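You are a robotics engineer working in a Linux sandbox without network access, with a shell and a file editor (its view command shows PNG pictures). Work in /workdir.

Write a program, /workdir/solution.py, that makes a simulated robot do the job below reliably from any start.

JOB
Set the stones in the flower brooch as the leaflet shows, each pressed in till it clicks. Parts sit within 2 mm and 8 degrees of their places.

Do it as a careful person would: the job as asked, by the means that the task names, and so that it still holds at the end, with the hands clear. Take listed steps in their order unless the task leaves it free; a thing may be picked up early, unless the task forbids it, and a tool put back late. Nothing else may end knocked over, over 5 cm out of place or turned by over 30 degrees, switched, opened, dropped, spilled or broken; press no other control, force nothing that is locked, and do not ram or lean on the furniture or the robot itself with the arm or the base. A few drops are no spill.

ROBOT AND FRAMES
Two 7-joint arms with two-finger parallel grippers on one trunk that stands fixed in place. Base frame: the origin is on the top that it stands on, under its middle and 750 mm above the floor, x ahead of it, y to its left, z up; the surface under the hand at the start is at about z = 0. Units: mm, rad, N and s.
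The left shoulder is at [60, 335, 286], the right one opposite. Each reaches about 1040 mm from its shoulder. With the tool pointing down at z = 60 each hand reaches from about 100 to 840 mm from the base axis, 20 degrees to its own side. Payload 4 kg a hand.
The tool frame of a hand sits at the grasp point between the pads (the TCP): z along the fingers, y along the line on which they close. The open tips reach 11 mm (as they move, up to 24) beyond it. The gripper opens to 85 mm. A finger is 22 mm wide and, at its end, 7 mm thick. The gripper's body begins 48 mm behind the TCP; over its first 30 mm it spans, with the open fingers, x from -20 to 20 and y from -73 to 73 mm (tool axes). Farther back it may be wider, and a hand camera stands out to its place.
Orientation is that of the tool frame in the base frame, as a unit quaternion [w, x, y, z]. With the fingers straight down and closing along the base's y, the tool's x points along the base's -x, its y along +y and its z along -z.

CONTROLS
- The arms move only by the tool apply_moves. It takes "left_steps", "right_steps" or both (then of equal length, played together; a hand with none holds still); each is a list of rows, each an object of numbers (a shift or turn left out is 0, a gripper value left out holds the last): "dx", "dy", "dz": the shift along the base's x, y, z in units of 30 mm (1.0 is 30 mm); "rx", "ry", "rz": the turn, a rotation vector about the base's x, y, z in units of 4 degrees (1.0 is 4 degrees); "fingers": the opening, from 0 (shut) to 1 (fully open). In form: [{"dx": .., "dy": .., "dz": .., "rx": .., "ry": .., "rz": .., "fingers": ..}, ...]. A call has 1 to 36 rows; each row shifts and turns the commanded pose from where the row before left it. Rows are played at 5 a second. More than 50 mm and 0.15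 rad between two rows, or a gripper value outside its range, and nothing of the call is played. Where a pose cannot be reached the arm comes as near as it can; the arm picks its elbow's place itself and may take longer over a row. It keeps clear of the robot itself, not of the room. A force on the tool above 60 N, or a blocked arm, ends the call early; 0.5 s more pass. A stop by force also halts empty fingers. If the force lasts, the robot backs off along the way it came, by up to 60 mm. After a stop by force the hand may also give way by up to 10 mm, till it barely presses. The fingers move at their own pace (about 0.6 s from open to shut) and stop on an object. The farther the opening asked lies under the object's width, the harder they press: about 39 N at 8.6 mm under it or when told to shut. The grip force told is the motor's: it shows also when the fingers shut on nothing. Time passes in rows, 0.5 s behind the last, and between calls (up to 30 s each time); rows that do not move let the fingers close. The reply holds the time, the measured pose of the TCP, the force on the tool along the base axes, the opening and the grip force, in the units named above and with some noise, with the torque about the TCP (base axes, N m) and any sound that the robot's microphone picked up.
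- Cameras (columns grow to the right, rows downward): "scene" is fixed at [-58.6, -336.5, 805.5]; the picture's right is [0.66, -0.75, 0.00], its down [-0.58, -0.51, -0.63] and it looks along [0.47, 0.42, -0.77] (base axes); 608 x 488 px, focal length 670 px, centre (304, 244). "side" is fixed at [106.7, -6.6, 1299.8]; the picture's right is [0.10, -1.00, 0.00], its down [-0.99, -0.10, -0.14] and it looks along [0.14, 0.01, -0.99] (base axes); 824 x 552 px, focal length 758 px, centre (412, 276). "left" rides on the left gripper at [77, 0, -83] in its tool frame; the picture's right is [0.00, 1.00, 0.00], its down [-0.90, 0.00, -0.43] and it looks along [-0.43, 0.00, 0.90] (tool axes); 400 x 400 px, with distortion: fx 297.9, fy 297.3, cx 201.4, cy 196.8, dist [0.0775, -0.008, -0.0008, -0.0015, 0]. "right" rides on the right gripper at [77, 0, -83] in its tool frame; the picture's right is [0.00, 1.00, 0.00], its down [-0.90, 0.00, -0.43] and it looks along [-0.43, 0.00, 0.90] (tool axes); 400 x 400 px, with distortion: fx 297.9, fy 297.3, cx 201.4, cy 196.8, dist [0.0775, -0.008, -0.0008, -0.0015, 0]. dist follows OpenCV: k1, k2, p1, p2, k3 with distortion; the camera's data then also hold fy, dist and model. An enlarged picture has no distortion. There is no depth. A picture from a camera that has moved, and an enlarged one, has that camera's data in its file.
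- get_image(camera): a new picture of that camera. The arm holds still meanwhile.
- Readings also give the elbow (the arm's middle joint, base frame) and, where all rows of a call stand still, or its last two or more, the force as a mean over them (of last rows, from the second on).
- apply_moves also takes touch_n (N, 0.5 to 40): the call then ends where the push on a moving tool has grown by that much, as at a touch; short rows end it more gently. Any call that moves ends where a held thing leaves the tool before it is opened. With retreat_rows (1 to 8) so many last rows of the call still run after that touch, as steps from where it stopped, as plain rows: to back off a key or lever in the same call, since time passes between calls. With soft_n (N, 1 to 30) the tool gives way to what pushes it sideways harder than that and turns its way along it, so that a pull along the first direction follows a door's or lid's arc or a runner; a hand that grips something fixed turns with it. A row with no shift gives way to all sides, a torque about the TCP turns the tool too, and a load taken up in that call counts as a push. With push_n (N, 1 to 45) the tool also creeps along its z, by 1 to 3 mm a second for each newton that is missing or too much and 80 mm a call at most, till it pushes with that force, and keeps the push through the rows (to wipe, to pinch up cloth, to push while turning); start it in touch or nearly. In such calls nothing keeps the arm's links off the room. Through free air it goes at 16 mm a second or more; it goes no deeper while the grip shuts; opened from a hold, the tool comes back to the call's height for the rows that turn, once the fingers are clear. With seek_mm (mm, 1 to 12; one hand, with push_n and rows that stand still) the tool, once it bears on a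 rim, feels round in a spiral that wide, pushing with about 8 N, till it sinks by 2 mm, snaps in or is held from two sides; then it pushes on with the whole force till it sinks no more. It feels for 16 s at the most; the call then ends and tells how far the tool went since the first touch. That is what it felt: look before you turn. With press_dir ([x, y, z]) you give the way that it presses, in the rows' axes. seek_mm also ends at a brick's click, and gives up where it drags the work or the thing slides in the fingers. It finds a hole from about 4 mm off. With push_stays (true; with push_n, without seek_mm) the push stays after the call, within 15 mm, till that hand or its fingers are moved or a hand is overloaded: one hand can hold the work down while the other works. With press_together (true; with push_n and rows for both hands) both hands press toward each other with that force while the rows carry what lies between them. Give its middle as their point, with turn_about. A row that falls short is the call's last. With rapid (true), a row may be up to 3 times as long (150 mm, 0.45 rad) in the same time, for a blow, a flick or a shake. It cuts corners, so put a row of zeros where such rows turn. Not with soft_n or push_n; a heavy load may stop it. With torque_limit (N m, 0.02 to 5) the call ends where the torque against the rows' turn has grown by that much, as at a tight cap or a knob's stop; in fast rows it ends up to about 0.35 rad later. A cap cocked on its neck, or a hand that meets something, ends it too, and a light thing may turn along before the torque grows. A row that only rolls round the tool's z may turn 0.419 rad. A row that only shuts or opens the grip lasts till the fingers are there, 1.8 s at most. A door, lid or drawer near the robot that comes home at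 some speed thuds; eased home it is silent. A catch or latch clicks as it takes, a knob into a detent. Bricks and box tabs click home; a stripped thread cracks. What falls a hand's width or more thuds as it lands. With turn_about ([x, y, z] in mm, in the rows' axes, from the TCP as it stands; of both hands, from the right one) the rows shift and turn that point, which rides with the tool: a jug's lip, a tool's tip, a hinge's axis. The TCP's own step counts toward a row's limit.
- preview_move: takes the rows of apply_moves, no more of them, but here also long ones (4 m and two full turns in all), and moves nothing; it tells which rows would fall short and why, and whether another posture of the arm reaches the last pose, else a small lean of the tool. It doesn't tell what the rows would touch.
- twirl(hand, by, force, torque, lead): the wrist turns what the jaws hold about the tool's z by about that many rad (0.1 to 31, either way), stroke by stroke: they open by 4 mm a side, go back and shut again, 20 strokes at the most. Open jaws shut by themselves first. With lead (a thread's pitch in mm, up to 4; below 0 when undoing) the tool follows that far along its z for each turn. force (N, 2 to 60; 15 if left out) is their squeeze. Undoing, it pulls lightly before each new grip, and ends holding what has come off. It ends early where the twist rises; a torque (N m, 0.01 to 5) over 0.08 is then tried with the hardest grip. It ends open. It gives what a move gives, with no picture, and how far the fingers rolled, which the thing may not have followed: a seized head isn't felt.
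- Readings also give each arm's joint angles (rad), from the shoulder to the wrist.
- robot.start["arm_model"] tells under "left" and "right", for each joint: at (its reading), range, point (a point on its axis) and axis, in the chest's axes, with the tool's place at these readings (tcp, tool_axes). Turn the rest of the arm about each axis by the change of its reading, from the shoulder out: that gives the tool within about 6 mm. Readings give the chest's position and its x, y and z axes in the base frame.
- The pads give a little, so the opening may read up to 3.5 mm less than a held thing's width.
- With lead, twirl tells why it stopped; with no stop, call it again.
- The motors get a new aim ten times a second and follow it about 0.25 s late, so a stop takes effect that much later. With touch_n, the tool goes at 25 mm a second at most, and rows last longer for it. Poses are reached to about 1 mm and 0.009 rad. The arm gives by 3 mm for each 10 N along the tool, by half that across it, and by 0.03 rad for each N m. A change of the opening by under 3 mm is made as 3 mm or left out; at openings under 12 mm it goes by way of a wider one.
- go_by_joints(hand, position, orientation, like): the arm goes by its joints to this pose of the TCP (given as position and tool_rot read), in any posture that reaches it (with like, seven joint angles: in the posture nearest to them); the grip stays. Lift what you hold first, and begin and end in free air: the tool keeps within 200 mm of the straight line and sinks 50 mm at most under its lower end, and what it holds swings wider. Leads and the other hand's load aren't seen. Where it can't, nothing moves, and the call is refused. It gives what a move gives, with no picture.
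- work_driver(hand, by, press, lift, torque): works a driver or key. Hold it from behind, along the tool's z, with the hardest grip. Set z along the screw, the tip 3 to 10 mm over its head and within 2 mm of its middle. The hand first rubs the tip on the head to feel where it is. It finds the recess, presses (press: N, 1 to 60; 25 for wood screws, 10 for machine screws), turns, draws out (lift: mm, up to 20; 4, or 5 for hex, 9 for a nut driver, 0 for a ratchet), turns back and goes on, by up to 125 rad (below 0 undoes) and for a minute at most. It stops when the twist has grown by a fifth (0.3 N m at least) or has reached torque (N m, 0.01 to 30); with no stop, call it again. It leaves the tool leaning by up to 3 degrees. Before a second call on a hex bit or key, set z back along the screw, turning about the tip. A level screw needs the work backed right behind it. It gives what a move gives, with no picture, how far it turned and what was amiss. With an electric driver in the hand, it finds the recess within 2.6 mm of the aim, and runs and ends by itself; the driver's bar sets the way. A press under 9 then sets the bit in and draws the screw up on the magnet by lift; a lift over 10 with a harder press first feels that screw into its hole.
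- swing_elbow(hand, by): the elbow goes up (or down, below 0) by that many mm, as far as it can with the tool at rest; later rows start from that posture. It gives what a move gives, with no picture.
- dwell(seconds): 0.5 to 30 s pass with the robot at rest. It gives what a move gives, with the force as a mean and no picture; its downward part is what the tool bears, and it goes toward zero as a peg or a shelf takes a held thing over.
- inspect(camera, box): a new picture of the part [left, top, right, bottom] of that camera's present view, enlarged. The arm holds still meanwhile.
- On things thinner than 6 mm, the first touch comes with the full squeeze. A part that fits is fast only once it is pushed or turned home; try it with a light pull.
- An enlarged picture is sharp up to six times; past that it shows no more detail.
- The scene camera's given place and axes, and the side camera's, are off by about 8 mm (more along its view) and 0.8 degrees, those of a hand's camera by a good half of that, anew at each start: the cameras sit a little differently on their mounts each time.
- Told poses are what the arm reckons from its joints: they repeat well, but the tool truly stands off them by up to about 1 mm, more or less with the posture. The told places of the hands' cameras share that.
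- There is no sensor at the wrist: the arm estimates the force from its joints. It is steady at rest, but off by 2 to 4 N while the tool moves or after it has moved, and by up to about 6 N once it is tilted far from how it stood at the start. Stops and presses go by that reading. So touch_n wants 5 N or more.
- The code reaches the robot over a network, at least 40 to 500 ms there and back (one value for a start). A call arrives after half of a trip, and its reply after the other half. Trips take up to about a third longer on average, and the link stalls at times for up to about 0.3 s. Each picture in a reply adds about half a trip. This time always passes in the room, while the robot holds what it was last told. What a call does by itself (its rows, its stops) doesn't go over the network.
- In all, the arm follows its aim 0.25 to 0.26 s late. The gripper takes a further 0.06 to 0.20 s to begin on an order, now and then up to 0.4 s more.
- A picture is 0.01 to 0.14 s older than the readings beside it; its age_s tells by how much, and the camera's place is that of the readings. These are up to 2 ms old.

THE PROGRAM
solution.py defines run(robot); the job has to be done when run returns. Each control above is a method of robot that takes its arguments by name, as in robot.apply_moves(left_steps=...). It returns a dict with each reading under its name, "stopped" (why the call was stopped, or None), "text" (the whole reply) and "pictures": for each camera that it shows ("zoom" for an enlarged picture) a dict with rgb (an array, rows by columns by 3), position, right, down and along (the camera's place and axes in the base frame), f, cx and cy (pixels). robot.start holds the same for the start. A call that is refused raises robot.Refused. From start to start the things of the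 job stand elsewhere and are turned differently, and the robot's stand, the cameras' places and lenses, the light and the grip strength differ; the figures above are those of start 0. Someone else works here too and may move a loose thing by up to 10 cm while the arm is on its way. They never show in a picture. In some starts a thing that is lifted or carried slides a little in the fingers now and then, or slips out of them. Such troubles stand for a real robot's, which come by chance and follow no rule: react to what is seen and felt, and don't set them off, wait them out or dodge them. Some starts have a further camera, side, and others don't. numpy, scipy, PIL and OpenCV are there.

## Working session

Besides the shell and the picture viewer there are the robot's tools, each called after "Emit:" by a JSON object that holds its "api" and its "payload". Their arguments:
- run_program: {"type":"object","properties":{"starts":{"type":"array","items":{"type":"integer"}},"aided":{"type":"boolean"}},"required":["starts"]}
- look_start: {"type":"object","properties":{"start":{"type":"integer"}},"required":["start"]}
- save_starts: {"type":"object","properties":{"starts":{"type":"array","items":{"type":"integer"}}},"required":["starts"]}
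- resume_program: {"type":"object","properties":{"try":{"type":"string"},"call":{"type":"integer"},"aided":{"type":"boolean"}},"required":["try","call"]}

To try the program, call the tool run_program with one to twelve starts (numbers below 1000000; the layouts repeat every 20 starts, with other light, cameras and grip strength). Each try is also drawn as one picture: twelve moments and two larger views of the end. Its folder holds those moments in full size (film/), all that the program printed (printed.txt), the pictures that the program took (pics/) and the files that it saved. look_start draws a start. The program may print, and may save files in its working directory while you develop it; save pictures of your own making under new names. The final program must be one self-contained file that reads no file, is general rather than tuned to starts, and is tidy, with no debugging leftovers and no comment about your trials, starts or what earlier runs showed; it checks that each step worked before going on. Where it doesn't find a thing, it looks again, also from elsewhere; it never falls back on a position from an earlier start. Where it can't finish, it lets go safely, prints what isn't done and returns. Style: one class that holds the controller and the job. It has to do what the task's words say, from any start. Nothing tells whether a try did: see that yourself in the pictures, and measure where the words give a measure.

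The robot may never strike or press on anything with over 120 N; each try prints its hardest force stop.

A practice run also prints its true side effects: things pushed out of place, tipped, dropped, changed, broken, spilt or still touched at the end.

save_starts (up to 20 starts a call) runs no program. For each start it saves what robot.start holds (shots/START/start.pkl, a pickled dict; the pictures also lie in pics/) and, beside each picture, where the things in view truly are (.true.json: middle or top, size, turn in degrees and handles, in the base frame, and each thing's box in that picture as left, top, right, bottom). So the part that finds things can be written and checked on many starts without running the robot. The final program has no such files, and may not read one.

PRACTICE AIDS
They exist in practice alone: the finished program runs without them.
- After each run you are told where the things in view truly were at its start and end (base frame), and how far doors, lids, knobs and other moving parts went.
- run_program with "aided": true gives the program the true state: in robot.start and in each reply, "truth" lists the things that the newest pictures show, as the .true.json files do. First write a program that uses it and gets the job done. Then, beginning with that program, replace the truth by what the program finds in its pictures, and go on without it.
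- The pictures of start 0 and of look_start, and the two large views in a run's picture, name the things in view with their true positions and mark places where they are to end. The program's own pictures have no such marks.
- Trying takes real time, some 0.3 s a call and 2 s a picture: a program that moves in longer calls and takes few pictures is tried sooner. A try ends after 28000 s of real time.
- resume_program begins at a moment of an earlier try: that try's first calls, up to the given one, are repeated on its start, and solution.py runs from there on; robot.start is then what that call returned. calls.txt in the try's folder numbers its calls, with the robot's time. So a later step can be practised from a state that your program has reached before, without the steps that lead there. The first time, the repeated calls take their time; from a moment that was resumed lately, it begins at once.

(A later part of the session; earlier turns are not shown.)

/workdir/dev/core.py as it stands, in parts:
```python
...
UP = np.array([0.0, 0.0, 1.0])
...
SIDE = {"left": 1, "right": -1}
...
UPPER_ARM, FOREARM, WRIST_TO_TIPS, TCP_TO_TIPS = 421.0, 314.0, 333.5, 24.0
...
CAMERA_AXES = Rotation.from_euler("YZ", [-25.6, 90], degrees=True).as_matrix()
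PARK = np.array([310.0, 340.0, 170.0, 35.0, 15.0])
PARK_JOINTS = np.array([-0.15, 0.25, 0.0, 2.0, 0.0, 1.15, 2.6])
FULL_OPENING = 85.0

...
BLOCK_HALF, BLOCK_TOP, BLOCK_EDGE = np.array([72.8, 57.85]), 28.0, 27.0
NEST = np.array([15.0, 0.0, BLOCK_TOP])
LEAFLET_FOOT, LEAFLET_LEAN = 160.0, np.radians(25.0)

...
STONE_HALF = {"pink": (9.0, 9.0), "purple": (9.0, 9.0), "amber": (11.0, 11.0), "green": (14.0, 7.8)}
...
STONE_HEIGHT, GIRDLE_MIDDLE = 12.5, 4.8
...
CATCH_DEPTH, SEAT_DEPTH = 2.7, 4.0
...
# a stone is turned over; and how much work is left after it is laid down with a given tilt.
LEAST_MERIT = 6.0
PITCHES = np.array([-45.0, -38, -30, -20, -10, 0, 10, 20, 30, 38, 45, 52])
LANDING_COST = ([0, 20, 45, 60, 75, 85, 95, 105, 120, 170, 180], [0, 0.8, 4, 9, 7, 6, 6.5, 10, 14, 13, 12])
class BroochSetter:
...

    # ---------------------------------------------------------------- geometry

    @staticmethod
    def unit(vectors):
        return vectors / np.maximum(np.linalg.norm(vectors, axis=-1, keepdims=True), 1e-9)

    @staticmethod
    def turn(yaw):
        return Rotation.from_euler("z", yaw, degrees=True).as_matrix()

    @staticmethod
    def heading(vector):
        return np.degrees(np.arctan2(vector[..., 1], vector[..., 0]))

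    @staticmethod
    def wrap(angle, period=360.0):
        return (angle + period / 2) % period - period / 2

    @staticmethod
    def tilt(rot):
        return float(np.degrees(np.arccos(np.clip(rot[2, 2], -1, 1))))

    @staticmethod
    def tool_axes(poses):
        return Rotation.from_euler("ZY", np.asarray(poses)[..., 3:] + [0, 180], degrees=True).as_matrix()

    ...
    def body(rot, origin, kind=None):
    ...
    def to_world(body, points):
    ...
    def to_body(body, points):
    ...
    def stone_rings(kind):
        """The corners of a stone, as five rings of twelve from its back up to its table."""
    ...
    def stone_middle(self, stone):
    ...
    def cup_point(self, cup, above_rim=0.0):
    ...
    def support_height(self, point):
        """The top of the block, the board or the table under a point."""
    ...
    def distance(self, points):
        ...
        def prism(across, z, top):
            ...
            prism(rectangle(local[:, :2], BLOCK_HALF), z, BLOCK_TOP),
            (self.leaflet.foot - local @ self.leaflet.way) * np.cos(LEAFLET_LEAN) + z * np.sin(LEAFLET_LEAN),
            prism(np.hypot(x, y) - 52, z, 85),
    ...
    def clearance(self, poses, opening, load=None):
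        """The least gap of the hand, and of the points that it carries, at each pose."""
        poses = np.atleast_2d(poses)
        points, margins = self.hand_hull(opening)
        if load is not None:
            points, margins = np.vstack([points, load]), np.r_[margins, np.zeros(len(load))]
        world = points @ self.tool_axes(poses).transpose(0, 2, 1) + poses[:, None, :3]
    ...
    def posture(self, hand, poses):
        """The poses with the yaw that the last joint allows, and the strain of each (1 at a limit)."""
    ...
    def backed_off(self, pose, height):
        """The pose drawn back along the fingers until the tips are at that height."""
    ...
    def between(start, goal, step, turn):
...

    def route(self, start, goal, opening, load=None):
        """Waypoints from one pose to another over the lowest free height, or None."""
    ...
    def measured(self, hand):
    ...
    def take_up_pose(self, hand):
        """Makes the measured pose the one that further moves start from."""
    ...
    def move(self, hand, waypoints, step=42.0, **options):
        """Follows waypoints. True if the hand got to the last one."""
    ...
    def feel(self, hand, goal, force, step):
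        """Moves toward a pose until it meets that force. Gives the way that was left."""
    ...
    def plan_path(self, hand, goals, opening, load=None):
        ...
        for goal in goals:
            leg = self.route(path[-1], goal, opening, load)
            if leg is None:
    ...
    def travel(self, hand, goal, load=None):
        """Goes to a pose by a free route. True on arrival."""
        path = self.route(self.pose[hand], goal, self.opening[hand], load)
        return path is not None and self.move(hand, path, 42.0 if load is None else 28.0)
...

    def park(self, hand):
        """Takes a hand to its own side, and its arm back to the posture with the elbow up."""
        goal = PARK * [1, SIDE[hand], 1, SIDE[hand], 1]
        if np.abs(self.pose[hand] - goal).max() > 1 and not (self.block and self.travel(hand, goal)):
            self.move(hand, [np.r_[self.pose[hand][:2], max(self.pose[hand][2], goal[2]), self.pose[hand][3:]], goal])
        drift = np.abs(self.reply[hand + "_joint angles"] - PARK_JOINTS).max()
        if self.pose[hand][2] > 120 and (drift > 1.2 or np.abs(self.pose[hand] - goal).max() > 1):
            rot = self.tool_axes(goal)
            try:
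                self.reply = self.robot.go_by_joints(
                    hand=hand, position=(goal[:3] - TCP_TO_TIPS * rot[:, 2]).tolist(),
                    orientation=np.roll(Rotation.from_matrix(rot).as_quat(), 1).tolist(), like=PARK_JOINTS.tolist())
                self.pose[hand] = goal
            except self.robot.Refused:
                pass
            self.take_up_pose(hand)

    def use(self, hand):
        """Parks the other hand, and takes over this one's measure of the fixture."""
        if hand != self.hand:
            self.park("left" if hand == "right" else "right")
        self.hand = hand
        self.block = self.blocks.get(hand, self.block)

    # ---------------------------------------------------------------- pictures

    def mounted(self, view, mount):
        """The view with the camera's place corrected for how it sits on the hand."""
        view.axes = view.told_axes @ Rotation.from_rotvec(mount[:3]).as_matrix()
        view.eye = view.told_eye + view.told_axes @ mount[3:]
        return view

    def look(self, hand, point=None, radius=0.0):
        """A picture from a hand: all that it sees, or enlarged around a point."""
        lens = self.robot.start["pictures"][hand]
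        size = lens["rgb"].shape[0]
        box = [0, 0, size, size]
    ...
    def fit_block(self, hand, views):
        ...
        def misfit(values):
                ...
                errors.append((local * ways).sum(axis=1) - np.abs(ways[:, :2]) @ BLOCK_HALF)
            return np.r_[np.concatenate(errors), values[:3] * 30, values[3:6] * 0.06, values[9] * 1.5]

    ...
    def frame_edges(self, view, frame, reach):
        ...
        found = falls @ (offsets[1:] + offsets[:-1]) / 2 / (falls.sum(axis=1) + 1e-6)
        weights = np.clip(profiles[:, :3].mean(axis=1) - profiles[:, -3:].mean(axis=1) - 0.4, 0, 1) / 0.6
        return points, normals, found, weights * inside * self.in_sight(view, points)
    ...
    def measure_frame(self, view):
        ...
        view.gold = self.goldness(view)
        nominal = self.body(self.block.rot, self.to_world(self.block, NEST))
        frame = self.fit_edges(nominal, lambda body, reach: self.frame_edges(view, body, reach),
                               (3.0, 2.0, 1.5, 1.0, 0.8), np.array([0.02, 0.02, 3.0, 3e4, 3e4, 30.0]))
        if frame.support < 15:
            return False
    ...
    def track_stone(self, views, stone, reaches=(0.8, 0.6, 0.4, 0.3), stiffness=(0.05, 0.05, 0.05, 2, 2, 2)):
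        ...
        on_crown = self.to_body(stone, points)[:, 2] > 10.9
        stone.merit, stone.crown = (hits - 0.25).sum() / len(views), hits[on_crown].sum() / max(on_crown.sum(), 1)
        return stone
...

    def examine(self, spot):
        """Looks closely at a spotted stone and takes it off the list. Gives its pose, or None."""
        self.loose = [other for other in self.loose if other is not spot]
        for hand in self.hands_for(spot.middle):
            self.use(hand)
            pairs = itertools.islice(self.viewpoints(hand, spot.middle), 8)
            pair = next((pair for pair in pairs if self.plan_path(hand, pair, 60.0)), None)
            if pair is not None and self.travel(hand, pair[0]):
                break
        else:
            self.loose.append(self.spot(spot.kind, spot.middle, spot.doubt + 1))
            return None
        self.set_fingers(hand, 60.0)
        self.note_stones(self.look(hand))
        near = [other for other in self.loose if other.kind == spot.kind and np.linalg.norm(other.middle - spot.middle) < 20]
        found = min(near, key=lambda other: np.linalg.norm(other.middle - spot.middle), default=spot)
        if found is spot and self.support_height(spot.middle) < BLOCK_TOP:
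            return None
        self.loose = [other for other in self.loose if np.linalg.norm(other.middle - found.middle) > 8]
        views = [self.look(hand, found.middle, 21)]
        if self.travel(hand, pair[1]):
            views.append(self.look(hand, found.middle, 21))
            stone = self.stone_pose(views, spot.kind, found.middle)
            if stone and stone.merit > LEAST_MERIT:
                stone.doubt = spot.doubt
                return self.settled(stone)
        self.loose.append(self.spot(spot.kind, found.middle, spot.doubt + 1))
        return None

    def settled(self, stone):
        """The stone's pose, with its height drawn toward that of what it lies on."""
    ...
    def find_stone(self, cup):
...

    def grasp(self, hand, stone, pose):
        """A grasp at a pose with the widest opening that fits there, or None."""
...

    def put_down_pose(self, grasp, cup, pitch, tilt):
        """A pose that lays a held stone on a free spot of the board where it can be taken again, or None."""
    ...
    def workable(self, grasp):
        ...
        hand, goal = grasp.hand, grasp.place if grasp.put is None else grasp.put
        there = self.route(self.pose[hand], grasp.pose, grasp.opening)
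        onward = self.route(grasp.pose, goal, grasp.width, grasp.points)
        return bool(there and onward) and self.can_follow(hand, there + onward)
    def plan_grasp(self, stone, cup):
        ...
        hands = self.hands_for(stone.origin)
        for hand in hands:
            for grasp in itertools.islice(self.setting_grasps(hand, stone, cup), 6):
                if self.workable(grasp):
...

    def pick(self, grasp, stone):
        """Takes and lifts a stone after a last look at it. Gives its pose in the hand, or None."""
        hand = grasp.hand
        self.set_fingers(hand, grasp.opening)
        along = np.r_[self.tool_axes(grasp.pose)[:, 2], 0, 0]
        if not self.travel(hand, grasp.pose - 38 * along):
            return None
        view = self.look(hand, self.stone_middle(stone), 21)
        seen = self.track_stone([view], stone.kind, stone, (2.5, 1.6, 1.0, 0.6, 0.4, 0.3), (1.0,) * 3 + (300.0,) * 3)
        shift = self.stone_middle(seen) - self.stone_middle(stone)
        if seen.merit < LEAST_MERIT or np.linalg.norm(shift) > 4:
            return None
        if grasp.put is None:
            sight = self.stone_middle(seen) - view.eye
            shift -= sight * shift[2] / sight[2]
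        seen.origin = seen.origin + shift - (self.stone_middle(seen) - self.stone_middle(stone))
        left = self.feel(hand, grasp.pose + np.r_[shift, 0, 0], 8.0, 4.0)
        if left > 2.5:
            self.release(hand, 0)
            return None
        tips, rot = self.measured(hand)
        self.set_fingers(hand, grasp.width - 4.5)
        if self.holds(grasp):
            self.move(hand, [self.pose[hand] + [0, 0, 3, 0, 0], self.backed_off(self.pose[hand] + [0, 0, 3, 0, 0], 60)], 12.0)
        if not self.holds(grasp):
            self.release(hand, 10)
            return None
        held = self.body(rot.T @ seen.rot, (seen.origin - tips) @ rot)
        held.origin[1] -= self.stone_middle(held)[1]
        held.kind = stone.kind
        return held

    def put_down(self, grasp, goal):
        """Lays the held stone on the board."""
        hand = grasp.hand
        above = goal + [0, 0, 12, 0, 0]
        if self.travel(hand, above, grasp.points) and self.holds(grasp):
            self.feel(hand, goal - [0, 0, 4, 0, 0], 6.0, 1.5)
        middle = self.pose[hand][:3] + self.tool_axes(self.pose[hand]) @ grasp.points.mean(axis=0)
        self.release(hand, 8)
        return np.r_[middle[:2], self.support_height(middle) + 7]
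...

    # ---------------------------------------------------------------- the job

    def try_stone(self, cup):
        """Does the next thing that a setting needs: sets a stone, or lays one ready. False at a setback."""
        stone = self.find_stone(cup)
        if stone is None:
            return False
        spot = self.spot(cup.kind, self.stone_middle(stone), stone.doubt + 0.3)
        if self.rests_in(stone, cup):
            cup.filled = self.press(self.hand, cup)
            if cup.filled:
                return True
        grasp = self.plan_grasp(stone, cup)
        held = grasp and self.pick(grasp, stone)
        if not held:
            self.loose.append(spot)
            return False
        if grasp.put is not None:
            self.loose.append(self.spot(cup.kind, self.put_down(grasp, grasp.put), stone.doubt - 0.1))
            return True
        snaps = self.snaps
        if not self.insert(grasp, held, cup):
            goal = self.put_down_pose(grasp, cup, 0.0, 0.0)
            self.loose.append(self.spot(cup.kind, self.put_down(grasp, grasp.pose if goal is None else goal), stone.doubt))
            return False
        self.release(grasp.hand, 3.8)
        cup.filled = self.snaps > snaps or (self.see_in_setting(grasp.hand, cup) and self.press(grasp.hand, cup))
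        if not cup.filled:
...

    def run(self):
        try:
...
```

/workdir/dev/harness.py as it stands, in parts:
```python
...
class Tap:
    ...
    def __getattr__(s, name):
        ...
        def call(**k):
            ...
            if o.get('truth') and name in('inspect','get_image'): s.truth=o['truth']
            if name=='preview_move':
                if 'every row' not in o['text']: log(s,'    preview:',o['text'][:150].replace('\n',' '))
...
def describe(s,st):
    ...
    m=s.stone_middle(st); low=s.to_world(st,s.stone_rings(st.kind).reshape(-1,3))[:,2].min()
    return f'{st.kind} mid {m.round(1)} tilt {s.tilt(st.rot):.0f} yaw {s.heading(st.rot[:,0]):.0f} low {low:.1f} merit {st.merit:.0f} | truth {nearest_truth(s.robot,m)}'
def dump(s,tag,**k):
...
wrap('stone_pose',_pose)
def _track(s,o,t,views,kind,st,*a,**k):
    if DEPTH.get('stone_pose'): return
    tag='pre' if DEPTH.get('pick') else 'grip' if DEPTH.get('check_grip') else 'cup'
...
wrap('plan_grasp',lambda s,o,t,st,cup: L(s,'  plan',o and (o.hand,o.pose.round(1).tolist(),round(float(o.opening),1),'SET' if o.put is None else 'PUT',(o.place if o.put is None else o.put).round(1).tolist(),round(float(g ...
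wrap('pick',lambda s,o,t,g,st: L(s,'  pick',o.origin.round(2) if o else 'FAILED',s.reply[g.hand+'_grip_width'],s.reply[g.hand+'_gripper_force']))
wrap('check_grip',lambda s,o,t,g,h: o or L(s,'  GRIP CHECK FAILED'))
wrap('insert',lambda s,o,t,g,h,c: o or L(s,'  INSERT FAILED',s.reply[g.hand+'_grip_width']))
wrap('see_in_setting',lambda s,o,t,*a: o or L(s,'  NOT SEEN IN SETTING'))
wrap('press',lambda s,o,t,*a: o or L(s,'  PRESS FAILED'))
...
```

```bash
cd /workdir/dev; python3 - <<'E'
from ed import Ed
e=Ed()
e.rep('PARK = np.array','FULL_OPENING','''PARK = np.array([470.0, 380.0, 390.0, 40.0, 0.0])
BYWAY = np.array([360.0, 300.0, 150.0, 40.0, 10.0])
REST, REST_JOINTS = np.array([260.0, 80.0, 220.0, 128.0, 0.0]), [0.9, 0.15, 0.0, 1.95, 0.0, 1.05, 0.0]
''')
e.sub('LEAFLET_FOOT, LEAFLET_LEAN = 160.0, np.radians(25.0)','LEAFLET_FOOT, LEAFLET_LEAN, LEAFLET_TOP = 160.0, np.radians(25.0), 280.0')
e.sub('''            (self.leaflet.foot - local @ self.leaflet.way) * np.cos(LEAFLET_LEAN) + z * np.sin(LEAFLET_LEAN),''','''            prism((self.leaflet.foot - local @ self.leaflet.way) * np.cos(LEAFLET_LEAN) + z * np.sin(LEAFLET_LEAN), z, LEAFLET_TOP),''')
e.rep('    def route(self','    # -------','''    @staticmethod
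    def sided(hand, pose):
        return pose * [1, SIDE[hand], 1, SIDE[hand], 1]

    def route(self, hand, start, goal, opening, load=None):
        """Waypoints from one pose to another, as low as is free and easy on the arm, or None."""
        options, least = [], max(self.posture(hand, [start, goal])[1].max(), 0.7)
        for height in (58, 85, 130, 200):
            out, back = self.backed_off(start, height), self.backed_off(goal, height)
            ends = np.vstack([self.between(start, out, 8, 8), self.between(goal, back, 8, 8)])
            if self.clearance(ends, opening).min() < min(self.clearance([start, goal], opening).min(), 1.0) - 0.5:
                break
            hub = np.r_[self.block.origin[:2], max(height, 70), (out[3] + back[3]) / 2, 0.0]
            for middle in ([], [hub], [np.r_[self.sided(hand, BYWAY)[:3], hub[3:]]]):
                stops = [out] + middle + [back]
                line = np.vstack([out] + [self.between(a, b, 12, 6) for a, b in zip(stops, stops[1:])])
                if self.clearance(line, opening, load).min() > 5:
                    options.append((self.posture(hand, line)[1].max(), stops + [goal]))
                    if options[-1][0] < least + 0.1:
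                        return options[-1][1]
        return min(options, key=lambda option: option[0])[1] if options else None

''')
e.sub('leg = self.route(path[-1], goal, opening, load)','leg = self.route(hand, path[-1], goal, opening, load)')
e.sub('path = self.route(self.pose[hand], goal, self.opening[hand], load)','path = self.route(hand, self.pose[hand], goal, self.opening[hand], load)')
e.sub('there = self.route(self.pose[hand],','there = self.route(hand, self.pose[hand],')
e.sub('onward = self.route(grasp.pose,','onward = self.route(hand, grasp.pose,')
e.rep('    def park(self','    # -------','''    def park(self, hand):
        """Takes a hand high up on its own side."""
        goal = self.sided(hand, PARK)
        if np.abs(self.pose[hand] - goal).max() > 1 and not (self.block and self.travel(hand, goal)):
            self.move(hand, [self.backed_off(self.pose[hand], 110 if self.block else LEAFLET_TOP + 40)])
            if not (self.block and self.travel(hand, goal)) and self.pose[hand][2] > LEAFLET_TOP:
                self.move(hand, [goal])

    def mend_posture(self, hand):
        """Brings an arm that has wound itself up back to the posture with the elbow on top."""
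        joints, goal = self.reply[hand + "_joint angles"], self.sided(hand, REST)
        if joints[1] > -0.1 and abs(joints[0]) < 2.5 and abs(joints[2]) < 1.7 and abs(joints[4]) < 2.2:
            return
        self.travel(hand, np.r_[goal[:3], self.pose[hand][3], 0])
        if self.pose[hand][2] > 150:
            rot = self.tool_axes(goal)
            try:
                self.reply = self.robot.go_by_joints(
                    hand=hand, position=(goal[:3] - TCP_TO_TIPS * rot[:, 2]).tolist(),
                    orientation=np.roll(Rotation.from_matrix(rot).as_quat(), 1).tolist(), like=REST_JOINTS)
                self.pose[hand] = goal
            except self.robot.Refused:
                pass
            self.take_up_pose(hand)

    def use(self, hand):
        """Parks the other hand, and takes over this one's measure of the fixture."""
        self.park("left" if hand == "right" else "right")
        if hand != self.hand and hand in self.blocks:
            block, place = self.blocks[hand], self.to_body(self.block, self.frame.origin)
            self.frame, self.block = self.body(block.rot @ self.block.rot.T @ self.frame.rot, self.to_world(block, place)), block
        self.hand = hand
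        if self.block:
            self.mend_posture(hand)

''')
e.sub('values[9] * 1.5]','values[9] * 4]')
e.sub('''        nominal = self.body(self.block.rot, self.to_world(self.block, NEST))
        frame = self.fit_edges(nominal, lambda body, reach: self.frame_edges(view, body, reach),
                               (3.0, 2.0, 1.5, 1.0, 0.8), np.array([0.02, 0.02, 3.0, 3e4, 3e4, 30.0]))
        if frame.support < 15:''','''        level = self.body(self.turn(self.heading(self.frame.rot[:, 0])), np.r_[self.frame.origin[:2], self.block.origin[2] + BLOCK_TOP])
        frame = self.fit_edges(level, lambda body, reach: self.frame_edges(view, body, reach),
                               (4.0, 3.0, 2.0, 1.5, 1.0, 1.0), np.array([0.02, 0.02, 3.0, 3e4, 3e4, 30.0]))
        if frame.support < 25:''')
e.sub("profiles[:, -3:].mean(axis=1) - 0.4, 0, 1) / 0.6","profiles[:, -3:].mean(axis=1) - 0.3, 0, 0.5) / 0.5")
e.sub("        stone.merit, stone.crown = (hits - 0.25).sum() / len(views), hits[on_crown].sum() / max(on_crown.sum(), 1)","""        stone.merit = ((hits - 0.25).sum() + (hits[on_crown] - 0.35).sum()) / len(views)
        stone.crown = hits[on_crown].sum() / max(on_crown.sum(), 1)""")
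e.sub("LEAST_MERIT = 6.0","LEAST_MERIT, LEAST_CROWN = 12.0, 0.28")

e.rep('    def examine(self','    def settled','''    def examine(self, spot):
        """Looks closely at a spotted stone and takes it off the list. Gives its pose, or None."""
        self.loose = [other for other in self.loose if other is not spot]
        middle = spot.middle
        for hand in self.hands_for(middle):
            self.use(hand)
            pair = next((pair for pair in itertools.islice(self.viewpoints(hand, middle), 10) if self.plan_path(hand, pair, 60.0)), None)
            if pair is None or not self.travel(hand, pair[0]):
                continue
            self.set_fingers(hand, 60.0)
            self.note_stones(self.look(hand))
            near = [other.middle for other in self.loose if other.kind == spot.kind and np.linalg.norm(other.middle - middle) < 20]
            if not near and self.support_height(middle) < BLOCK_TOP:
                return None
            middle = min(near, key=lambda other: np.linalg.norm(other - spot.middle), default=middle)
            self.loose = [other for other in self.loose if np.linalg.norm(other.middle - middle) > 8]
            views = [self.look(hand, middle, 21)]
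            if self.travel(hand, pair[1]):
                stone = self.stone_pose(views + [self.look(hand, middle, 21)], spot.kind, middle)
                if stone and (stone.merit > LEAST_MERIT or near and spot.doubt > 0.4):
                    stone.doubt = spot.doubt
                    return self.settled(stone)
                if not near:
                    return None
                break
        self.loose.append(self.spot(spot.kind, middle, max(spot.doubt, 0) + 0.5))
        return None

''')
e.rep('    def grasp(self','    def put_down_pose','''    def grasp(self, hand, stone, pose, cup):
        """A grasp at a pose with the widest opening that fits there, or None. Setbacks make it less choosy."""
        points = self.held_points(stone, pose)
        width = np.ptp(points[:, 1])
        for opening, gap in ((width + 10, 0.6), (width + 7.5, 0.6), (width + 5.5, np.clip(1.2 - 0.3 * cup.tries, -1.2, 0.6))):
            if self.clearance([pose, self.backed_off(pose, pose[2] + 8)], opening).min() > gap:
                return SimpleNamespace(hand=hand, pose=pose, opening=opening, width=width, points=points, put=None)
        return None

    def is_upright(self, stone, within):
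        return stone.merit > LEAST_MERIT and stone.crown > LEAST_CROWN and self.tilt(stone.rot) < within

    def setting_grasps(self, hand, stone, cup):
        """Upright grasps with which a stone goes straight into its setting, the best first."""
        turns, width = np.arange(0, 360, 180 if cup.kind == "green" else 30), 2 * STONE_HALF[cup.kind][1]
        places = []
        for turn, offset, height in itertools.product(turns, (0, 4, -4), (4.3, 5.3)):
            yaw = self.heading(self.frame.rot[:, 1]) + turn
            tips = self.cup_point(cup, height - CATCH_DEPTH) + self.turn(yaw)[:, 0] * offset
            (pose,), (strain,) = self.posture(hand, np.r_[tips, yaw, 0])
            room = min(self.clearance(pose, width + 3.5)[0], 1.5)
            if strain < 1 and room > 0:
                places.append((2 * strain - 2 * room + abs(offset) / 10 + height / 3, pose, offset, height))
        options = []
        for (cost, place, offset, height), turn in itertools.product(sorted(places, key=lambda entry: entry[0])[:6], turns):
            yaw = self.heading(stone.rot[:, 0]) + turn
            tips = stone.origin + UP * height + self.turn(yaw)[:, 0] * offset
            (pose,), (strain,) = self.posture(hand, np.r_[tips, yaw, 0])
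            if strain < 1:
                swing = abs(pose[3] - place[3]) + abs(pose[3] - self.pose[hand][3]) / 2
                room = min(self.clearance(pose, width + 10)[0], 4)
                options.append((cost + 2 * strain + swing / 200 - room / 2 + self.dice.random() * cup.tries / 4, pose, place))
        for _, pose, place in sorted(options, key=lambda option: option[0]):
            grasp = self.grasp(hand, stone, pose, cup)
            if grasp:
                grasp.place = place
                yield grasp

    def grips(self, hand, stone, yaw):
        """The poses at one yaw that get the pads onto a stone, and what speaks against each."""
        pitch, offset, depth = np.array(list(itertools.product(PITCHES, (0, 3, -3, 6, -6, 9, -9), (5, 3, 1, -1)))).T
        rots = self.tool_axes(np.c_[np.zeros((len(pitch), 3)), np.full(len(pitch), yaw), pitch])
        girdle = self.to_world(stone, np.outer(np.linspace(1.2, 8.45, 8), UP))
        tips = girdle.mean(axis=0) + rots[:, :, 0] * offset[:, None] + rots[:, :, 2] * depth[:, None]
        poses, strain = self.posture(hand, np.c_[tips, np.full(len(pitch), yaw), pitch])
        on_pad = (girdle - tips[:, None]) @ rots
        cover = (np.clip((11 - np.abs(on_pad[..., 0])) / 2.5, 0, 1) * np.clip(-on_pad[..., 2] / 2.5, 0, 1)).mean(axis=1)
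        corners = self.to_world(stone, self.stone_rings(stone.kind).reshape(-1, 3))
        usable = (strain < 1) & (cover > 0.2) & (tips[:, 2] - 11 * np.abs(np.sin(np.radians(pitch))) > corners[:, 2].min() + 0.6)
        closing = np.abs(rots[0, :, 1] @ stone.rot)
        square = closing.max() if stone.kind == "green" else max(closing[2], np.hypot(*closing[:2]))
        cost = np.degrees(np.arccos(min(square, 1))) / 4 + 6 * (1 - cover) + np.abs(offset) / 8 + np.abs(pitch) / 90 + 2 * strain
        room = self.clearance(poses[usable] + [0, 0, 1.5, 0, 0], np.ptp(corners @ rots[0, :, 1]) + 6)
        return poses[usable][room > -1], (cost[usable] + np.interp(room, [-1, 0.5, 3], [8, 2, 0]))[room > -1]

    def turning_grasps(self, hand, stone, cup):
        """Grasps with which a stone is brought to a free spot and turned toward upright, the best first."""
        base = [self.heading(stone.rot[:, 0])] + [self.heading(stone.rot[:, 2])] * (5 < self.tilt(stone.rot) < 175)
        found = [self.grips(hand, stone, yaw) for yaw in np.add.outer(base, np.arange(0, 360, 15)).ravel()]
        poses, cost = (np.concatenate(part) for part in zip(*found))
        if not len(poses):
            return
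        rots, ups = self.tool_axes(poses), self.tool_axes(np.c_[np.zeros((len(PITCHES), 4)), PITCHES])[:, 2]
        heights = (self.to_world(stone, self.stone_rings(stone.kind).reshape(-1, 3)) - poses[:, None, :3]) @ rots @ ups.T
        tilts = np.degrees(np.arccos(np.clip(stone.rot[:, 2] @ rots @ ups.T, -1, 1)))
        drop = np.maximum(heights.min(axis=1) + 11 * np.abs(np.sin(np.radians(PITCHES))), 0)
        on_end = np.maximum(np.ptp(heights, axis=1) - 2 * STONE_HALF[stone.kind][1] - 4, 0)
        landing = np.interp(tilts, *LANDING_COST) * (stone.merit > LEAST_MERIT) + drop / 3 + on_end / 2 + np.abs(PITCHES) / 90
        cost = cost + landing.min(axis=1) + self.dice.random(len(cost)) * cup.tries / 4
        tried = []
        for row in np.argsort(cost):
            if any(np.abs(poses[row, 3:] - other).max() < 12 for other in tried):
                continue
            grasp, column = self.grasp(hand, stone, poses[row], cup), landing[row].argmin()
            if grasp:
                tried.append(poses[row, 3:])
                grasp.cost, grasp.put = cost[row], self.put_down_pose(grasp, cup, PITCHES[column], tilts[row, column])
                if grasp.put is not None:
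                    yield grasp

''')
e.sub('''        for hand in hands:
            for grasp in itertools.islice(self.setting_grasps''','''        for hand in hands if self.is_upright(stone, 8) else []:
            for grasp in itertools.islice(self.setting_grasps''')
e.sub('''        poses = np.atleast_2d(poses)
        points, margins''','''        poses = np.atleast_2d(poses)
        if not len(poses):
            return np.zeros(0)
        points, margins''')

e.rep('    def pick(self','    # ---------------------------------------------------------------- the job','''    def pick(self, grasp, stone):
        """Takes and lifts a stone after a last look at it. True if it is in the hand."""
        hand = grasp.hand
        self.set_fingers(hand, grasp.opening)
        if not self.travel(hand, grasp.pose - 38 * np.r_[self.tool_axes(grasp.pose)[:, 2], 0, 0]):
            return False
        view = self.look(hand, self.stone_middle(stone), 21)
        seen = self.track_stone([view], self.shifted_onto_edges(view, stone, 4.0), stiffness=(1, 1, 1, 300, 300, 300))
        if stone.merit <= LEAST_MERIT:
            seen = stone
        elif seen.merit < LEAST_MERIT / 2 or (grasp.put is None and not self.is_upright(seen, 8)):
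            return False
        if grasp.put is None:
            sight = self.stone_middle(seen) - view.eye
            seen.origin = seen.origin - sight * (seen.origin[2] - stone.origin[2]) / sight[2]
        if self.feel(hand, grasp.pose + np.r_[self.stone_middle(seen) - self.stone_middle(stone), 0, 0], 8.0, 4.0) < 2.5:
            tips, rot = self.measured(hand)
            grasp.held = self.body(rot.T @ seen.rot, (seen.origin - tips) @ rot, stone.kind)
            grasp.held.origin[1] -= self.stone_middle(grasp.held)[1]
            self.set_fingers(hand, grasp.width - 5)
            raised = self.pose[hand] + [0, 0, 3, 0, 0]
            if self.holds(grasp) and self.move(hand, [raised, self.backed_off(raised, 58)], 12.0) and self.holds(grasp):
                return True
        self.release(hand, 0.0 if self.opening[hand] > grasp.width else 9.0)
        return False

    def below_hand(self, grasp):
        """Where the held stone comes to lie if it leaves the fingers here."""
        tips, rot = self.measured(grasp.hand)
        middle = tips + rot @ grasp.points.mean(axis=0)
        return np.r_[middle[:2], self.support_height(middle) + 7]

    def put_down(self, grasp, cup, goal):
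        """Lays the held stone on the board, at another spot if something is in the way. Gives where it is."""
        hand = grasp.hand
        for _ in range(3):
            if goal is None or not self.travel(hand, goal + [0, 0, 18, 0, 0], grasp.points) or not self.holds(grasp):
                break
            if self.feel(hand, goal - [0, 0, 4, 0, 0], 6.0, 1.5) < 9:
                break
            self.loose.append(self.spot(cup.kind, self.below_hand(grasp), 2.0))
            goal = self.put_down_pose(grasp, cup, goal[4], 0.0)
        if self.holds(grasp) and self.pose[hand][2] > self.below_hand(grasp)[2] + 18:
            self.feel(hand, np.r_[self.pose[hand][:2], 0.0, self.pose[hand][3:]], 6.0, 3.0)
        place = self.below_hand(grasp)
        self.release(hand, 8.0)
        return place

    def check_grip(self, grasp):
        """Measures the stone's pose in the hand anew. False if it has slid or tipped."""
        tips, rot = self.measured(grasp.hand)
        expected = self.body(rot @ grasp.held.rot, tips + rot @ grasp.held.origin, grasp.held.kind)
        view = self.look(grasp.hand, self.stone_middle(expected), 19)
        seen = self.track_stone([view], self.shifted_onto_edges(view, expected, 3.0), stiffness=(1, 1, 1, 30, 30, 30))
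        sight = self.stone_middle(seen) - view.eye
        seen.origin = seen.origin - sight * (seen.origin[2] - expected.origin[2]) / sight[2]
        grasp.held = self.body(rot.T @ seen.rot, (seen.origin - tips) @ rot, seen.kind)
        return self.is_upright(seen, 6) and np.linalg.norm(seen.origin - expected.origin) < 2.4

    def insert(self, grasp, cup):
        """Lowers the held stone into its setting until it rests on the catch. True if it does."""
        hand, yaw = grasp.hand, grasp.place[3]
        middle = (self.cup_point(cup) + 2 * self.cup_point(self.cups[6])) / 3
        hovers = np.array([np.r_[middle[:2] + self.turn(yaw)[:2, 0] * ahead, 72, yaw, 0] for ahead in (52, 35, 15)])
        hover = hovers[np.argmin(np.maximum(self.posture(hand, hovers)[1], 0.8))]
        if not (self.travel(hand, hover, grasp.points) and self.holds(grasp) and self.measure_frame(self.look(hand, middle, 64))
                and self.check_grip(grasp)):
            return False
        if cup.kind == "green":
            yaw -= self.wrap(self.heading(self.tool_axes(hover) @ grasp.held.rot[:, 0]) - self.heading(self.frame.rot[:, 1]), 180)
        rim = np.r_[self.cup_point(cup) - self.tool_axes([0, 0, 0, yaw, 0]) @ grasp.held.origin, yaw, 0]
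        if not self.move(hand, [np.r_[rim[:2], 58, rim[3:]]], 25.0):
            return False
        for nudge in ((0, 0), (1.0, 0), (-1.0, 0), (0, 1.0), (0, -1.0)):
            target = rim + np.r_[self.turn(yaw)[:2, :2] @ nudge, 0, 0, 0]
            self.feel(hand, target + [0, 0, 2.5, 0, 0], 8.0, 3.0)
            if self.holds(grasp):
                self.take_up_pose(hand)
                self.feel(hand, target - [0, 0, 8, 0, 0], 6.0, 1.0)
            if self.holds(grasp) and rim[2] - self.pose[hand][2] > CATCH_DEPTH - 1.2:
                return True
            if not self.holds(grasp) or not self.move(hand, [target + [0, 0, 8, 0, 0]], 8.0):
                break
        return False

    def rests_in(self, stone, cup):
        """Whether a stone lies upright in its setting."""
        offset = stone.origin - self.cup_point(cup, -CATCH_DEPTH)
        return self.is_upright(stone, 9) and np.linalg.norm(offset[:2]) < 2.2 and offset[2] < 2

    def seen_in(self, view, cup):
        """The pose of the stone that a view shows in a setting."""
        starts = [self.body(self.frame.rot @ self.turn(90 + spin), self.cup_point(cup, -CATCH_DEPTH - 0.5), cup.kind)
                  for spin in ((0,) if cup.kind == "green" else (0, 7.5, 15, 22.5))]
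        fits = [self.track_stone([view], self.shifted_onto_edges(view, start, 2.5), stiffness=(1, 1, 1, 30, 30, 2)) for start in starts]
        return max(fits, key=lambda stone: stone.merit)

    def press(self, hand, cup):
        """Presses on a stone with the shut fingers, harder each time, until it clicks. True if it does."""
        top = self.cup_point(cup, STONE_HEIGHT - CATCH_DEPTH)
        yaws = self.pose[hand][3] + np.array([0, 30, -30, 60, -60, 90, -90])
        poses, strain = self.posture(hand, [np.r_[top, yaw, 0] for yaw in yaws])
        pose, snaps = poses[np.argmin(np.maximum(strain, 0.8))], self.snaps
        if not self.travel(hand, pose + [0, 0, 25, 0, 0]):
            return False
        self.set_fingers(hand, 0.0)
        if self.feel(hand, pose + [0, 0, 2.5, 0, 0], 8.0, 4.0) < 1.5:
            for force, step in ((24.0, 1.0), (34.0, 1.0), (40.0, 1.2), (40.0, 2.5), (40.0, 3.5)):
                if self.snaps == snaps:
                    self.feel(hand, pose - [0, 0, 22, 0, 0], force, step)
                    self.move(hand, [pose + [0, 0, 3, 0, 0]], 5.0)
        self.move(hand, [pose + [0, 0, 30, 0, 0]], 20.0)
        return self.snaps > snaps

''')
e.rep('    def try_stone','    def run(self)','''    def try_stone(self, cup):
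        """Does the next thing that a setting needs: sets a stone, or lays one ready. False at a setback."""
        stone = self.find_stone(cup)
        if stone is None:
            return False
        cup.filled = self.rests_in(stone, cup) and self.press(self.hand, cup)
        if cup.filled:
            return True
        grasp = self.plan_grasp(stone, cup)
        if grasp is None or not self.pick(grasp, stone):
            self.loose.append(self.spot(cup.kind, self.stone_middle(stone), stone.doubt + 0.25))
            return False
        hand, snaps = grasp.hand, self.snaps
        if grasp.put is not None or not self.insert(grasp, cup):
            goal = self.put_down_pose(grasp, cup, 0.0, 0.0) if grasp.put is None else grasp.put
            self.loose.append(self.spot(cup.kind, self.put_down(grasp, cup, goal if self.holds(grasp) else None), -1.0))
            return grasp.put is not None
        self.release(hand, 3.8)
        in_place = self.rests_in(self.seen_in(self.look(hand, self.cup_point(cup, 3.0), 21), cup), cup)
        cup.filled = in_place and (self.snaps > snaps or self.press(hand, cup))
        if not cup.filled:
            self.loose.append(self.spot(cup.kind, self.cup_point(cup, 4.0), -1.0))
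        return cup.filled

''')
e.save()
h=Ed('harness.py')
h.sub("def _track(s,o,t,views,kind,st,*a,**k):\n    if DEPTH.get('stone_pose'): return","def _shift(s,o,t,view,st,span): s._st=st\nwrap('shifted_onto_edges',_shift)\ndef _track(s,o,t,views,st,*a,**k):\n    if DEPTH.get('stone_pose') or DEPTH.get('seen_in'): return\n    st=s._st; kind=st.kind")
h.sub("merit {st.merit:.0f} |","merit {st.merit:.0f}/{st.crown:.2f} |")
h.sub("o.origin.round(2) if o else 'FAILED'","g.held.origin.round(2) if o else 'FAILED'")
h.sub("lambda s,o,t,g,h: o or L(s,'  GRIP","lambda s,o,t,g: o or L(s,'  GRIP")
h.sub("lambda s,o,t,g,h,c: o or L(s,'  INSERT","lambda s,o,t,g,c: o or L(s,'  INSERT")
h.sub("wrap('see_in_setting',lambda s,o,t,*a: o or L(s,'  NOT SEEN IN SETTING'))","wrap('seen_in',lambda s,o,t,v,c: (L(s,'   cup',(o.origin-s.cup_point(c,-CATCH_DEPTH)).round(1),describe(s,o),'' if s.rests_in(o,c) else 'NOT SEEN IN SETTING'),dump(s,'cup',views=[slim(v)],kind=c.kind,out=o,start=o,truth=nearest_truth(s.robot,o.origin))))")
h.sub("if name=='preview_move':","if name=='go_by_joints': log(s,'GO BY JOINTS',k['hand'])\n            if name=='preview_move':")
h.save()
E
cd ..; cat dev/core.py dev/harness.py > solution.py; python3 -m pyflakes dev/core.py 2>&1 | head; cat > dev/t_plan.py <<'E'
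from off import *
import time,itertools
# offline: is there a viewpoint and a grasp for every stone of every layout?
for i in map(int,sys.argv[1:]):
    T=truth.things(i); s=make(i); s.can_follow=lambda *a: True; s.use=lambda h: None; s.hand='right'
    for h in SIDE: s.pose[h]=s.sided(h,PARK)
    b=[t for t in T if 'work board' in t['name']][0]['centre']; l=[t for t in T if 'leaflet' in t['name']][0]
    s.block=s.body(np.eye(3),[b[0]-10.5,b[1],0]); s.frame=s.body(np.eye(3),s.to_world(s.block,NEST))
    way=s.turn(l['yaw']+90)[:,0]; s.leaflet=SimpleNamespace(way=way,foot=(np.array(l['centre'])-s.block.origin)@way-96.5-1)
    S=[t for t in T if 'stone' in t['name']]; out=[]
    for t in S:
        kind={'p':'purple','c':'amber','l':'green'}[t['name'][0]]
        s.loose=[s.spot('pink',np.array(o['centre'],float),0) for o in S if o is not t]
        cup=s.cups[{'purple':4,'amber':6,'green':7}[kind]]
        for c in s.cups: c.filled=False
        for c in s.cups[:{'purple':4,'amber':6,'green':7}[kind]]: c.filled=True
        rot=Rotation.from_euler('ZX',[t['yaw'],t['tilt']],degrees=True).as_matrix()
        st=s.body(rot,np.array(t['centre'])-rot[:,2]*6.25,kind); st.merit,st.crown=60,.7; st=s.settled(st)
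        vp=''.join(h[0] if any(s.plan_path(h,p,60.) for p in itertools.islice(s.viewpoints(h,np.array(t['centre'],float)),10)) else '-' for h in s.hands_for(st.origin))
        t0=time.time(); g=s.plan_grasp(st,cup)
        if g is None or g.put is not None or '-' in vp[:1]:
            out.append(f"{kind}{t['centre']} T{t['tilt']} vp {vp} "+('NONE' if g is None else f"{g.hand} {(g.pose-np.r_[t['centre'],0,0]).round().astype(int)} open+{g.opening-g.width:.1f} "+('set' if g.put is None else f"put {g.put.round().astype(int)} cost {g.cost:.1f}"))+f' {time.time()-t0:.0f}s')
    print(i,len(S),*out,sep='\n    ')
E
cd dev; (python3 t_plan.py 0 1 2 3 4 5 6 7 8 9 > /tmp/a.txt 2>&1 &  python3 t_plan.py 10 11 12 13 14 15 16 17 18 19 > /tmp/b.txt 2>&1; wait); cat /tmp/a.txt /tmp/b.txt | grep -v '^    8$'
```

```text
python3.13: No module named pyflakes
0
    green[124.0, -10.0, 6.0] T0 vp lr right [-6 -2 -3 16 10] open+10.0 put [260  55  15   0  10] cost 3.2 1s
    purple[439.0, -156.0, 6.0] T0 vp rl right [ 6  0 -4 -3  0] open+10.0 put [ 340 -155   14  -15    0] cost 3.3 1s
1
    purple[270.0, 324.0, 6.0] T180 vp rl right [ -3   5   4 -58  52] open+10.0 put [220 190  19   0 -38] cost 10.4 1s
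2
    purple[458.0, 117.0, 6.0] T180 vp lr right [   5   -3    4 -209   52] open+10.0 put [ 220  155   19 -195  -38] cost 10.4 1s
3
4
    green[15.0, -104.0, 6.0] T0 vp lr left [ 0  0 -4 74  0] open+10.0 put [210 -55  14 105   0] cost 1.7 1s
    purple[286.0, 349.0, 6.0] T0 vp rl right [  8   6  -1  36 -20] open+10.0 put [250 255  17  30 -20] cost 4.0 0s
5
6
7
8
    green[108.0, -84.0, 6.0] T0 vp lr left [  1  -6  -4 104   0] open+10.0 put [ 220 -205   14  105    0] cost 2.4 1s
9
    purple[453.0, 105.0, 6.0] T180 vp lr right [   6    0    4 -180   45] open+7.5 put [ 220  155   20 -180  -45] cost 11.8 1s
    purple[457.0, 140.0, 7.0] T167 vp lr right [   2    0    3 -188   52] open+10.0 put [ 220  155   20 -195  -45] cost 14.3 2s
10
11
12
13
    green[157.0, -148.0, 8.0] T90 vp lr right [ -10   -4    2 -159  -30] open+10.0 put [ 220  155   19 -180   38] cost 8.6 1s
    purple[436.0, -86.0, 9.0] T90 vp rl right [  9   0  -3   0 -20] open+10.0 put [220 190  21 -15  52] cost 6.6 2s
14
    purple[240.0, -230.0, 6.0] T180 vp lr right [  -5   -4    4 -142  -45] open+10.0 put [ 260  155   20 -195   45] cost 10.9 1s
15
    purple[407.0, 227.0, 6.0] T180 vp lr left [  1  -6   4 282 -45] open+10.0 put [340  90  20 255  45] cost 10.9 1s
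16
17
    purple[93.0, 2.0, 8.0] T136 vp -- right [  -2   -5    1 -107  -45] open+10.0 put [ 290  125   21 -195   52] cost 6.3 2s
18
    green[91.0, -2.0, 18.0] T0 vp -- right [  -9   -3    1 -160  -30] open+10.0 put [ 120 -105   19 -165  -30] cost 4.3 1s
    purple[87.0, 46.0, 18.0] T0 vp rl right [   0    0   -2 -106  -10] open+10.0 put [ 120  105   16 -105  -10] cost 3.4 1s
19
```

```bash
cd /workdir && ls -la . dev runs | head -120 && wc -l dev/core.py dev/harness.py
```

```text
.:
total 100
drwxr-xr-x  7 agent agent  4096 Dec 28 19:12 .
drwxr-xr-x 22 root  root   4096 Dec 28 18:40 ..
drwxr-xr-x  2 agent agent  4096 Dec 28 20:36 dev
drwxr-xr-x  2 agent agent  4096 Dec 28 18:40 pics
drwxr-xr-x 14 agent agent  4096 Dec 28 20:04 runs
drwxr-xr-x 22 agent agent  4096 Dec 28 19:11 shots
-rw-r--r--  1 agent agent 72459 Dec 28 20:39 solution.py
drwxr-xr-x  3 agent agent  4096 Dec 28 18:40 start0

dev:
total 15848
drwxr-xr-x 2 agent agent    4096 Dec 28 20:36 .
drwxr-xr-x 7 agent agent    4096 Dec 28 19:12 ..
-rw-r--r-- 1 agent agent     907 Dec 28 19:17 ba.pkl
-rw-r--r-- 1 agent agent    1596 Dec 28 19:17 ba.py
-rw-r--r-- 1 agent agent    1440 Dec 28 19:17 ba2.py
-rw-r--r-- 1 agent agent 4325499 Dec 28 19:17 cams.pkl
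-rw-r--r-- 1 agent agent   66401 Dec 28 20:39 core.py
-rw-r--r-- 1 agent agent     382 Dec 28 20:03 ed.py
-rw-r--r-- 1 agent agent  223943 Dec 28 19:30 f_c0.png
-rw-r--r-- 1 agent agent  220891 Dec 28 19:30 f_c1.png
-rw-r--r-- 1 agent agent  224522 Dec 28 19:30 f_c2.png
-rw-r--r-- 1 agent agent  216909 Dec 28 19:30 f_l0.png
-rw-r--r-- 1 agent agent  217741 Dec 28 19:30 f_l1.png
-rw-r--r-- 1 agent agent  218032 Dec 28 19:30 f_l2.png
-rw-r--r-- 1 agent agent  220877 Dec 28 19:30 f_l3.png
-rw-r--r-- 1 agent agent  216945 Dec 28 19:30 f_p0.png
-rw-r--r-- 1 agent agent  216283 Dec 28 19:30 f_p1.png
-rw-r--r-- 1 agent agent  214534 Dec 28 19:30 f_p2.png
-rw-r--r-- 1 agent agent  214551 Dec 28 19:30 f_p3.png
-rw-r--r-- 1 agent agent   18199 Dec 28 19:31 g0.png
-rw-r--r-- 1 agent agent   32698 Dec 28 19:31 g1.png
-rw-r--r-- 1 agent agent   12445 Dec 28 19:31 g4.png
-rw-r--r-- 1 agent agent   34175 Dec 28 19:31 g6.png
-rw-r--r-- 1 agent agent     890 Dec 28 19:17 geo.py
-rw-r--r-- 1 agent agent    6058 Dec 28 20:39 harness.py
-rw-r--r-- 1 agent agent    2691 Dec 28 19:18 lib.py
-rw-r--r-- 1 agent agent 3074780 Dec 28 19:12 m_scene0.png
-rw-r--r-- 1 agent agent 3180671 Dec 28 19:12 m_scene1.png
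-rw-r--r-- 1 agent agent     555 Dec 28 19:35 main_collect.py
-rw-r--r-- 1 agent agent    1735 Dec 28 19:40 main_post.py
-rw-r--r-- 1 agent agent    1874 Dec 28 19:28 mast.py
-rw-r--r-- 1 agent agent     452 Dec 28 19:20 mont.py
-rw-r--r-- 1 agent agent     861 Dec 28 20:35 off.py
-rw-r--r-- 1 agent agent    2979 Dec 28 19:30 prof.py
-rw-r--r-- 1 agent agent    2098 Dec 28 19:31 prof2.py
-rw-r--r-- 1 agent agent     980 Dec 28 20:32 show.py
-rw-r--r-- 1 agent agent     466 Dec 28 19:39 showcal.py
-rw-r--r-- 1 agent agent     777 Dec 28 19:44 t_cal.py
-rw-r--r-- 1 agent agent    2004 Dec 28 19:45 t_cal2.py
-rw-r--r-- 1 agent agent    1838 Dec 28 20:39 t_plan.py
-rw-r--r-- 1 agent agent    1091 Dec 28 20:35 t_pose.py
-rw-r--r-- 1 agent agent     590 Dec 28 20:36 t_track.py
-rw-r--r-- 1 agent agent     399 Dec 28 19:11 truth.py
-rw-r--r-- 1 agent agent 1929804 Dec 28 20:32 v.png
-rw-r--r-- 1 agent agent 1006051 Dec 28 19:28 v2.png

runs:
total 56
drwxr-xr-x 14 agent agent 4096 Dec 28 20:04 .
drwxr-xr-x  7 agent agent 4096 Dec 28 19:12 ..
drwxr-xr-x  4 agent agent 4096 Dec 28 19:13 002_start0
drwxr-xr-x  4 agent agent 4096 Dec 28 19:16 003_start0
drwxr-xr-x  4 agent agent 4096 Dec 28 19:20 004_start0
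drwxr-xr-x  3 agent agent 4096 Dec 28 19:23 005_start0
drwxr-xr-x  4 agent agent 4096 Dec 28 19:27 006_start0
drwxr-xr-x  4 agent agent 4096 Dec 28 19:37 007_start13
drwxr-xr-x  4 agent agent 4096 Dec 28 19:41 008_start13
drwxr-xr-x  4 agent agent 4096 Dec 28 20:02 009_start0
drwxr-xr-x  4 agent agent 4096 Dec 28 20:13 010_start0
drwxr-xr-x  4 agent agent 4096 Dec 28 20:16 010_start1
drwxr-xr-x  4 agent agent 4096 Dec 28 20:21 010_start13
drwxr-xr-x  4 agent agent 4096 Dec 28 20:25 010_start9
 1155 dev/core.py
   85 dev/harness.py
 1240 total
```

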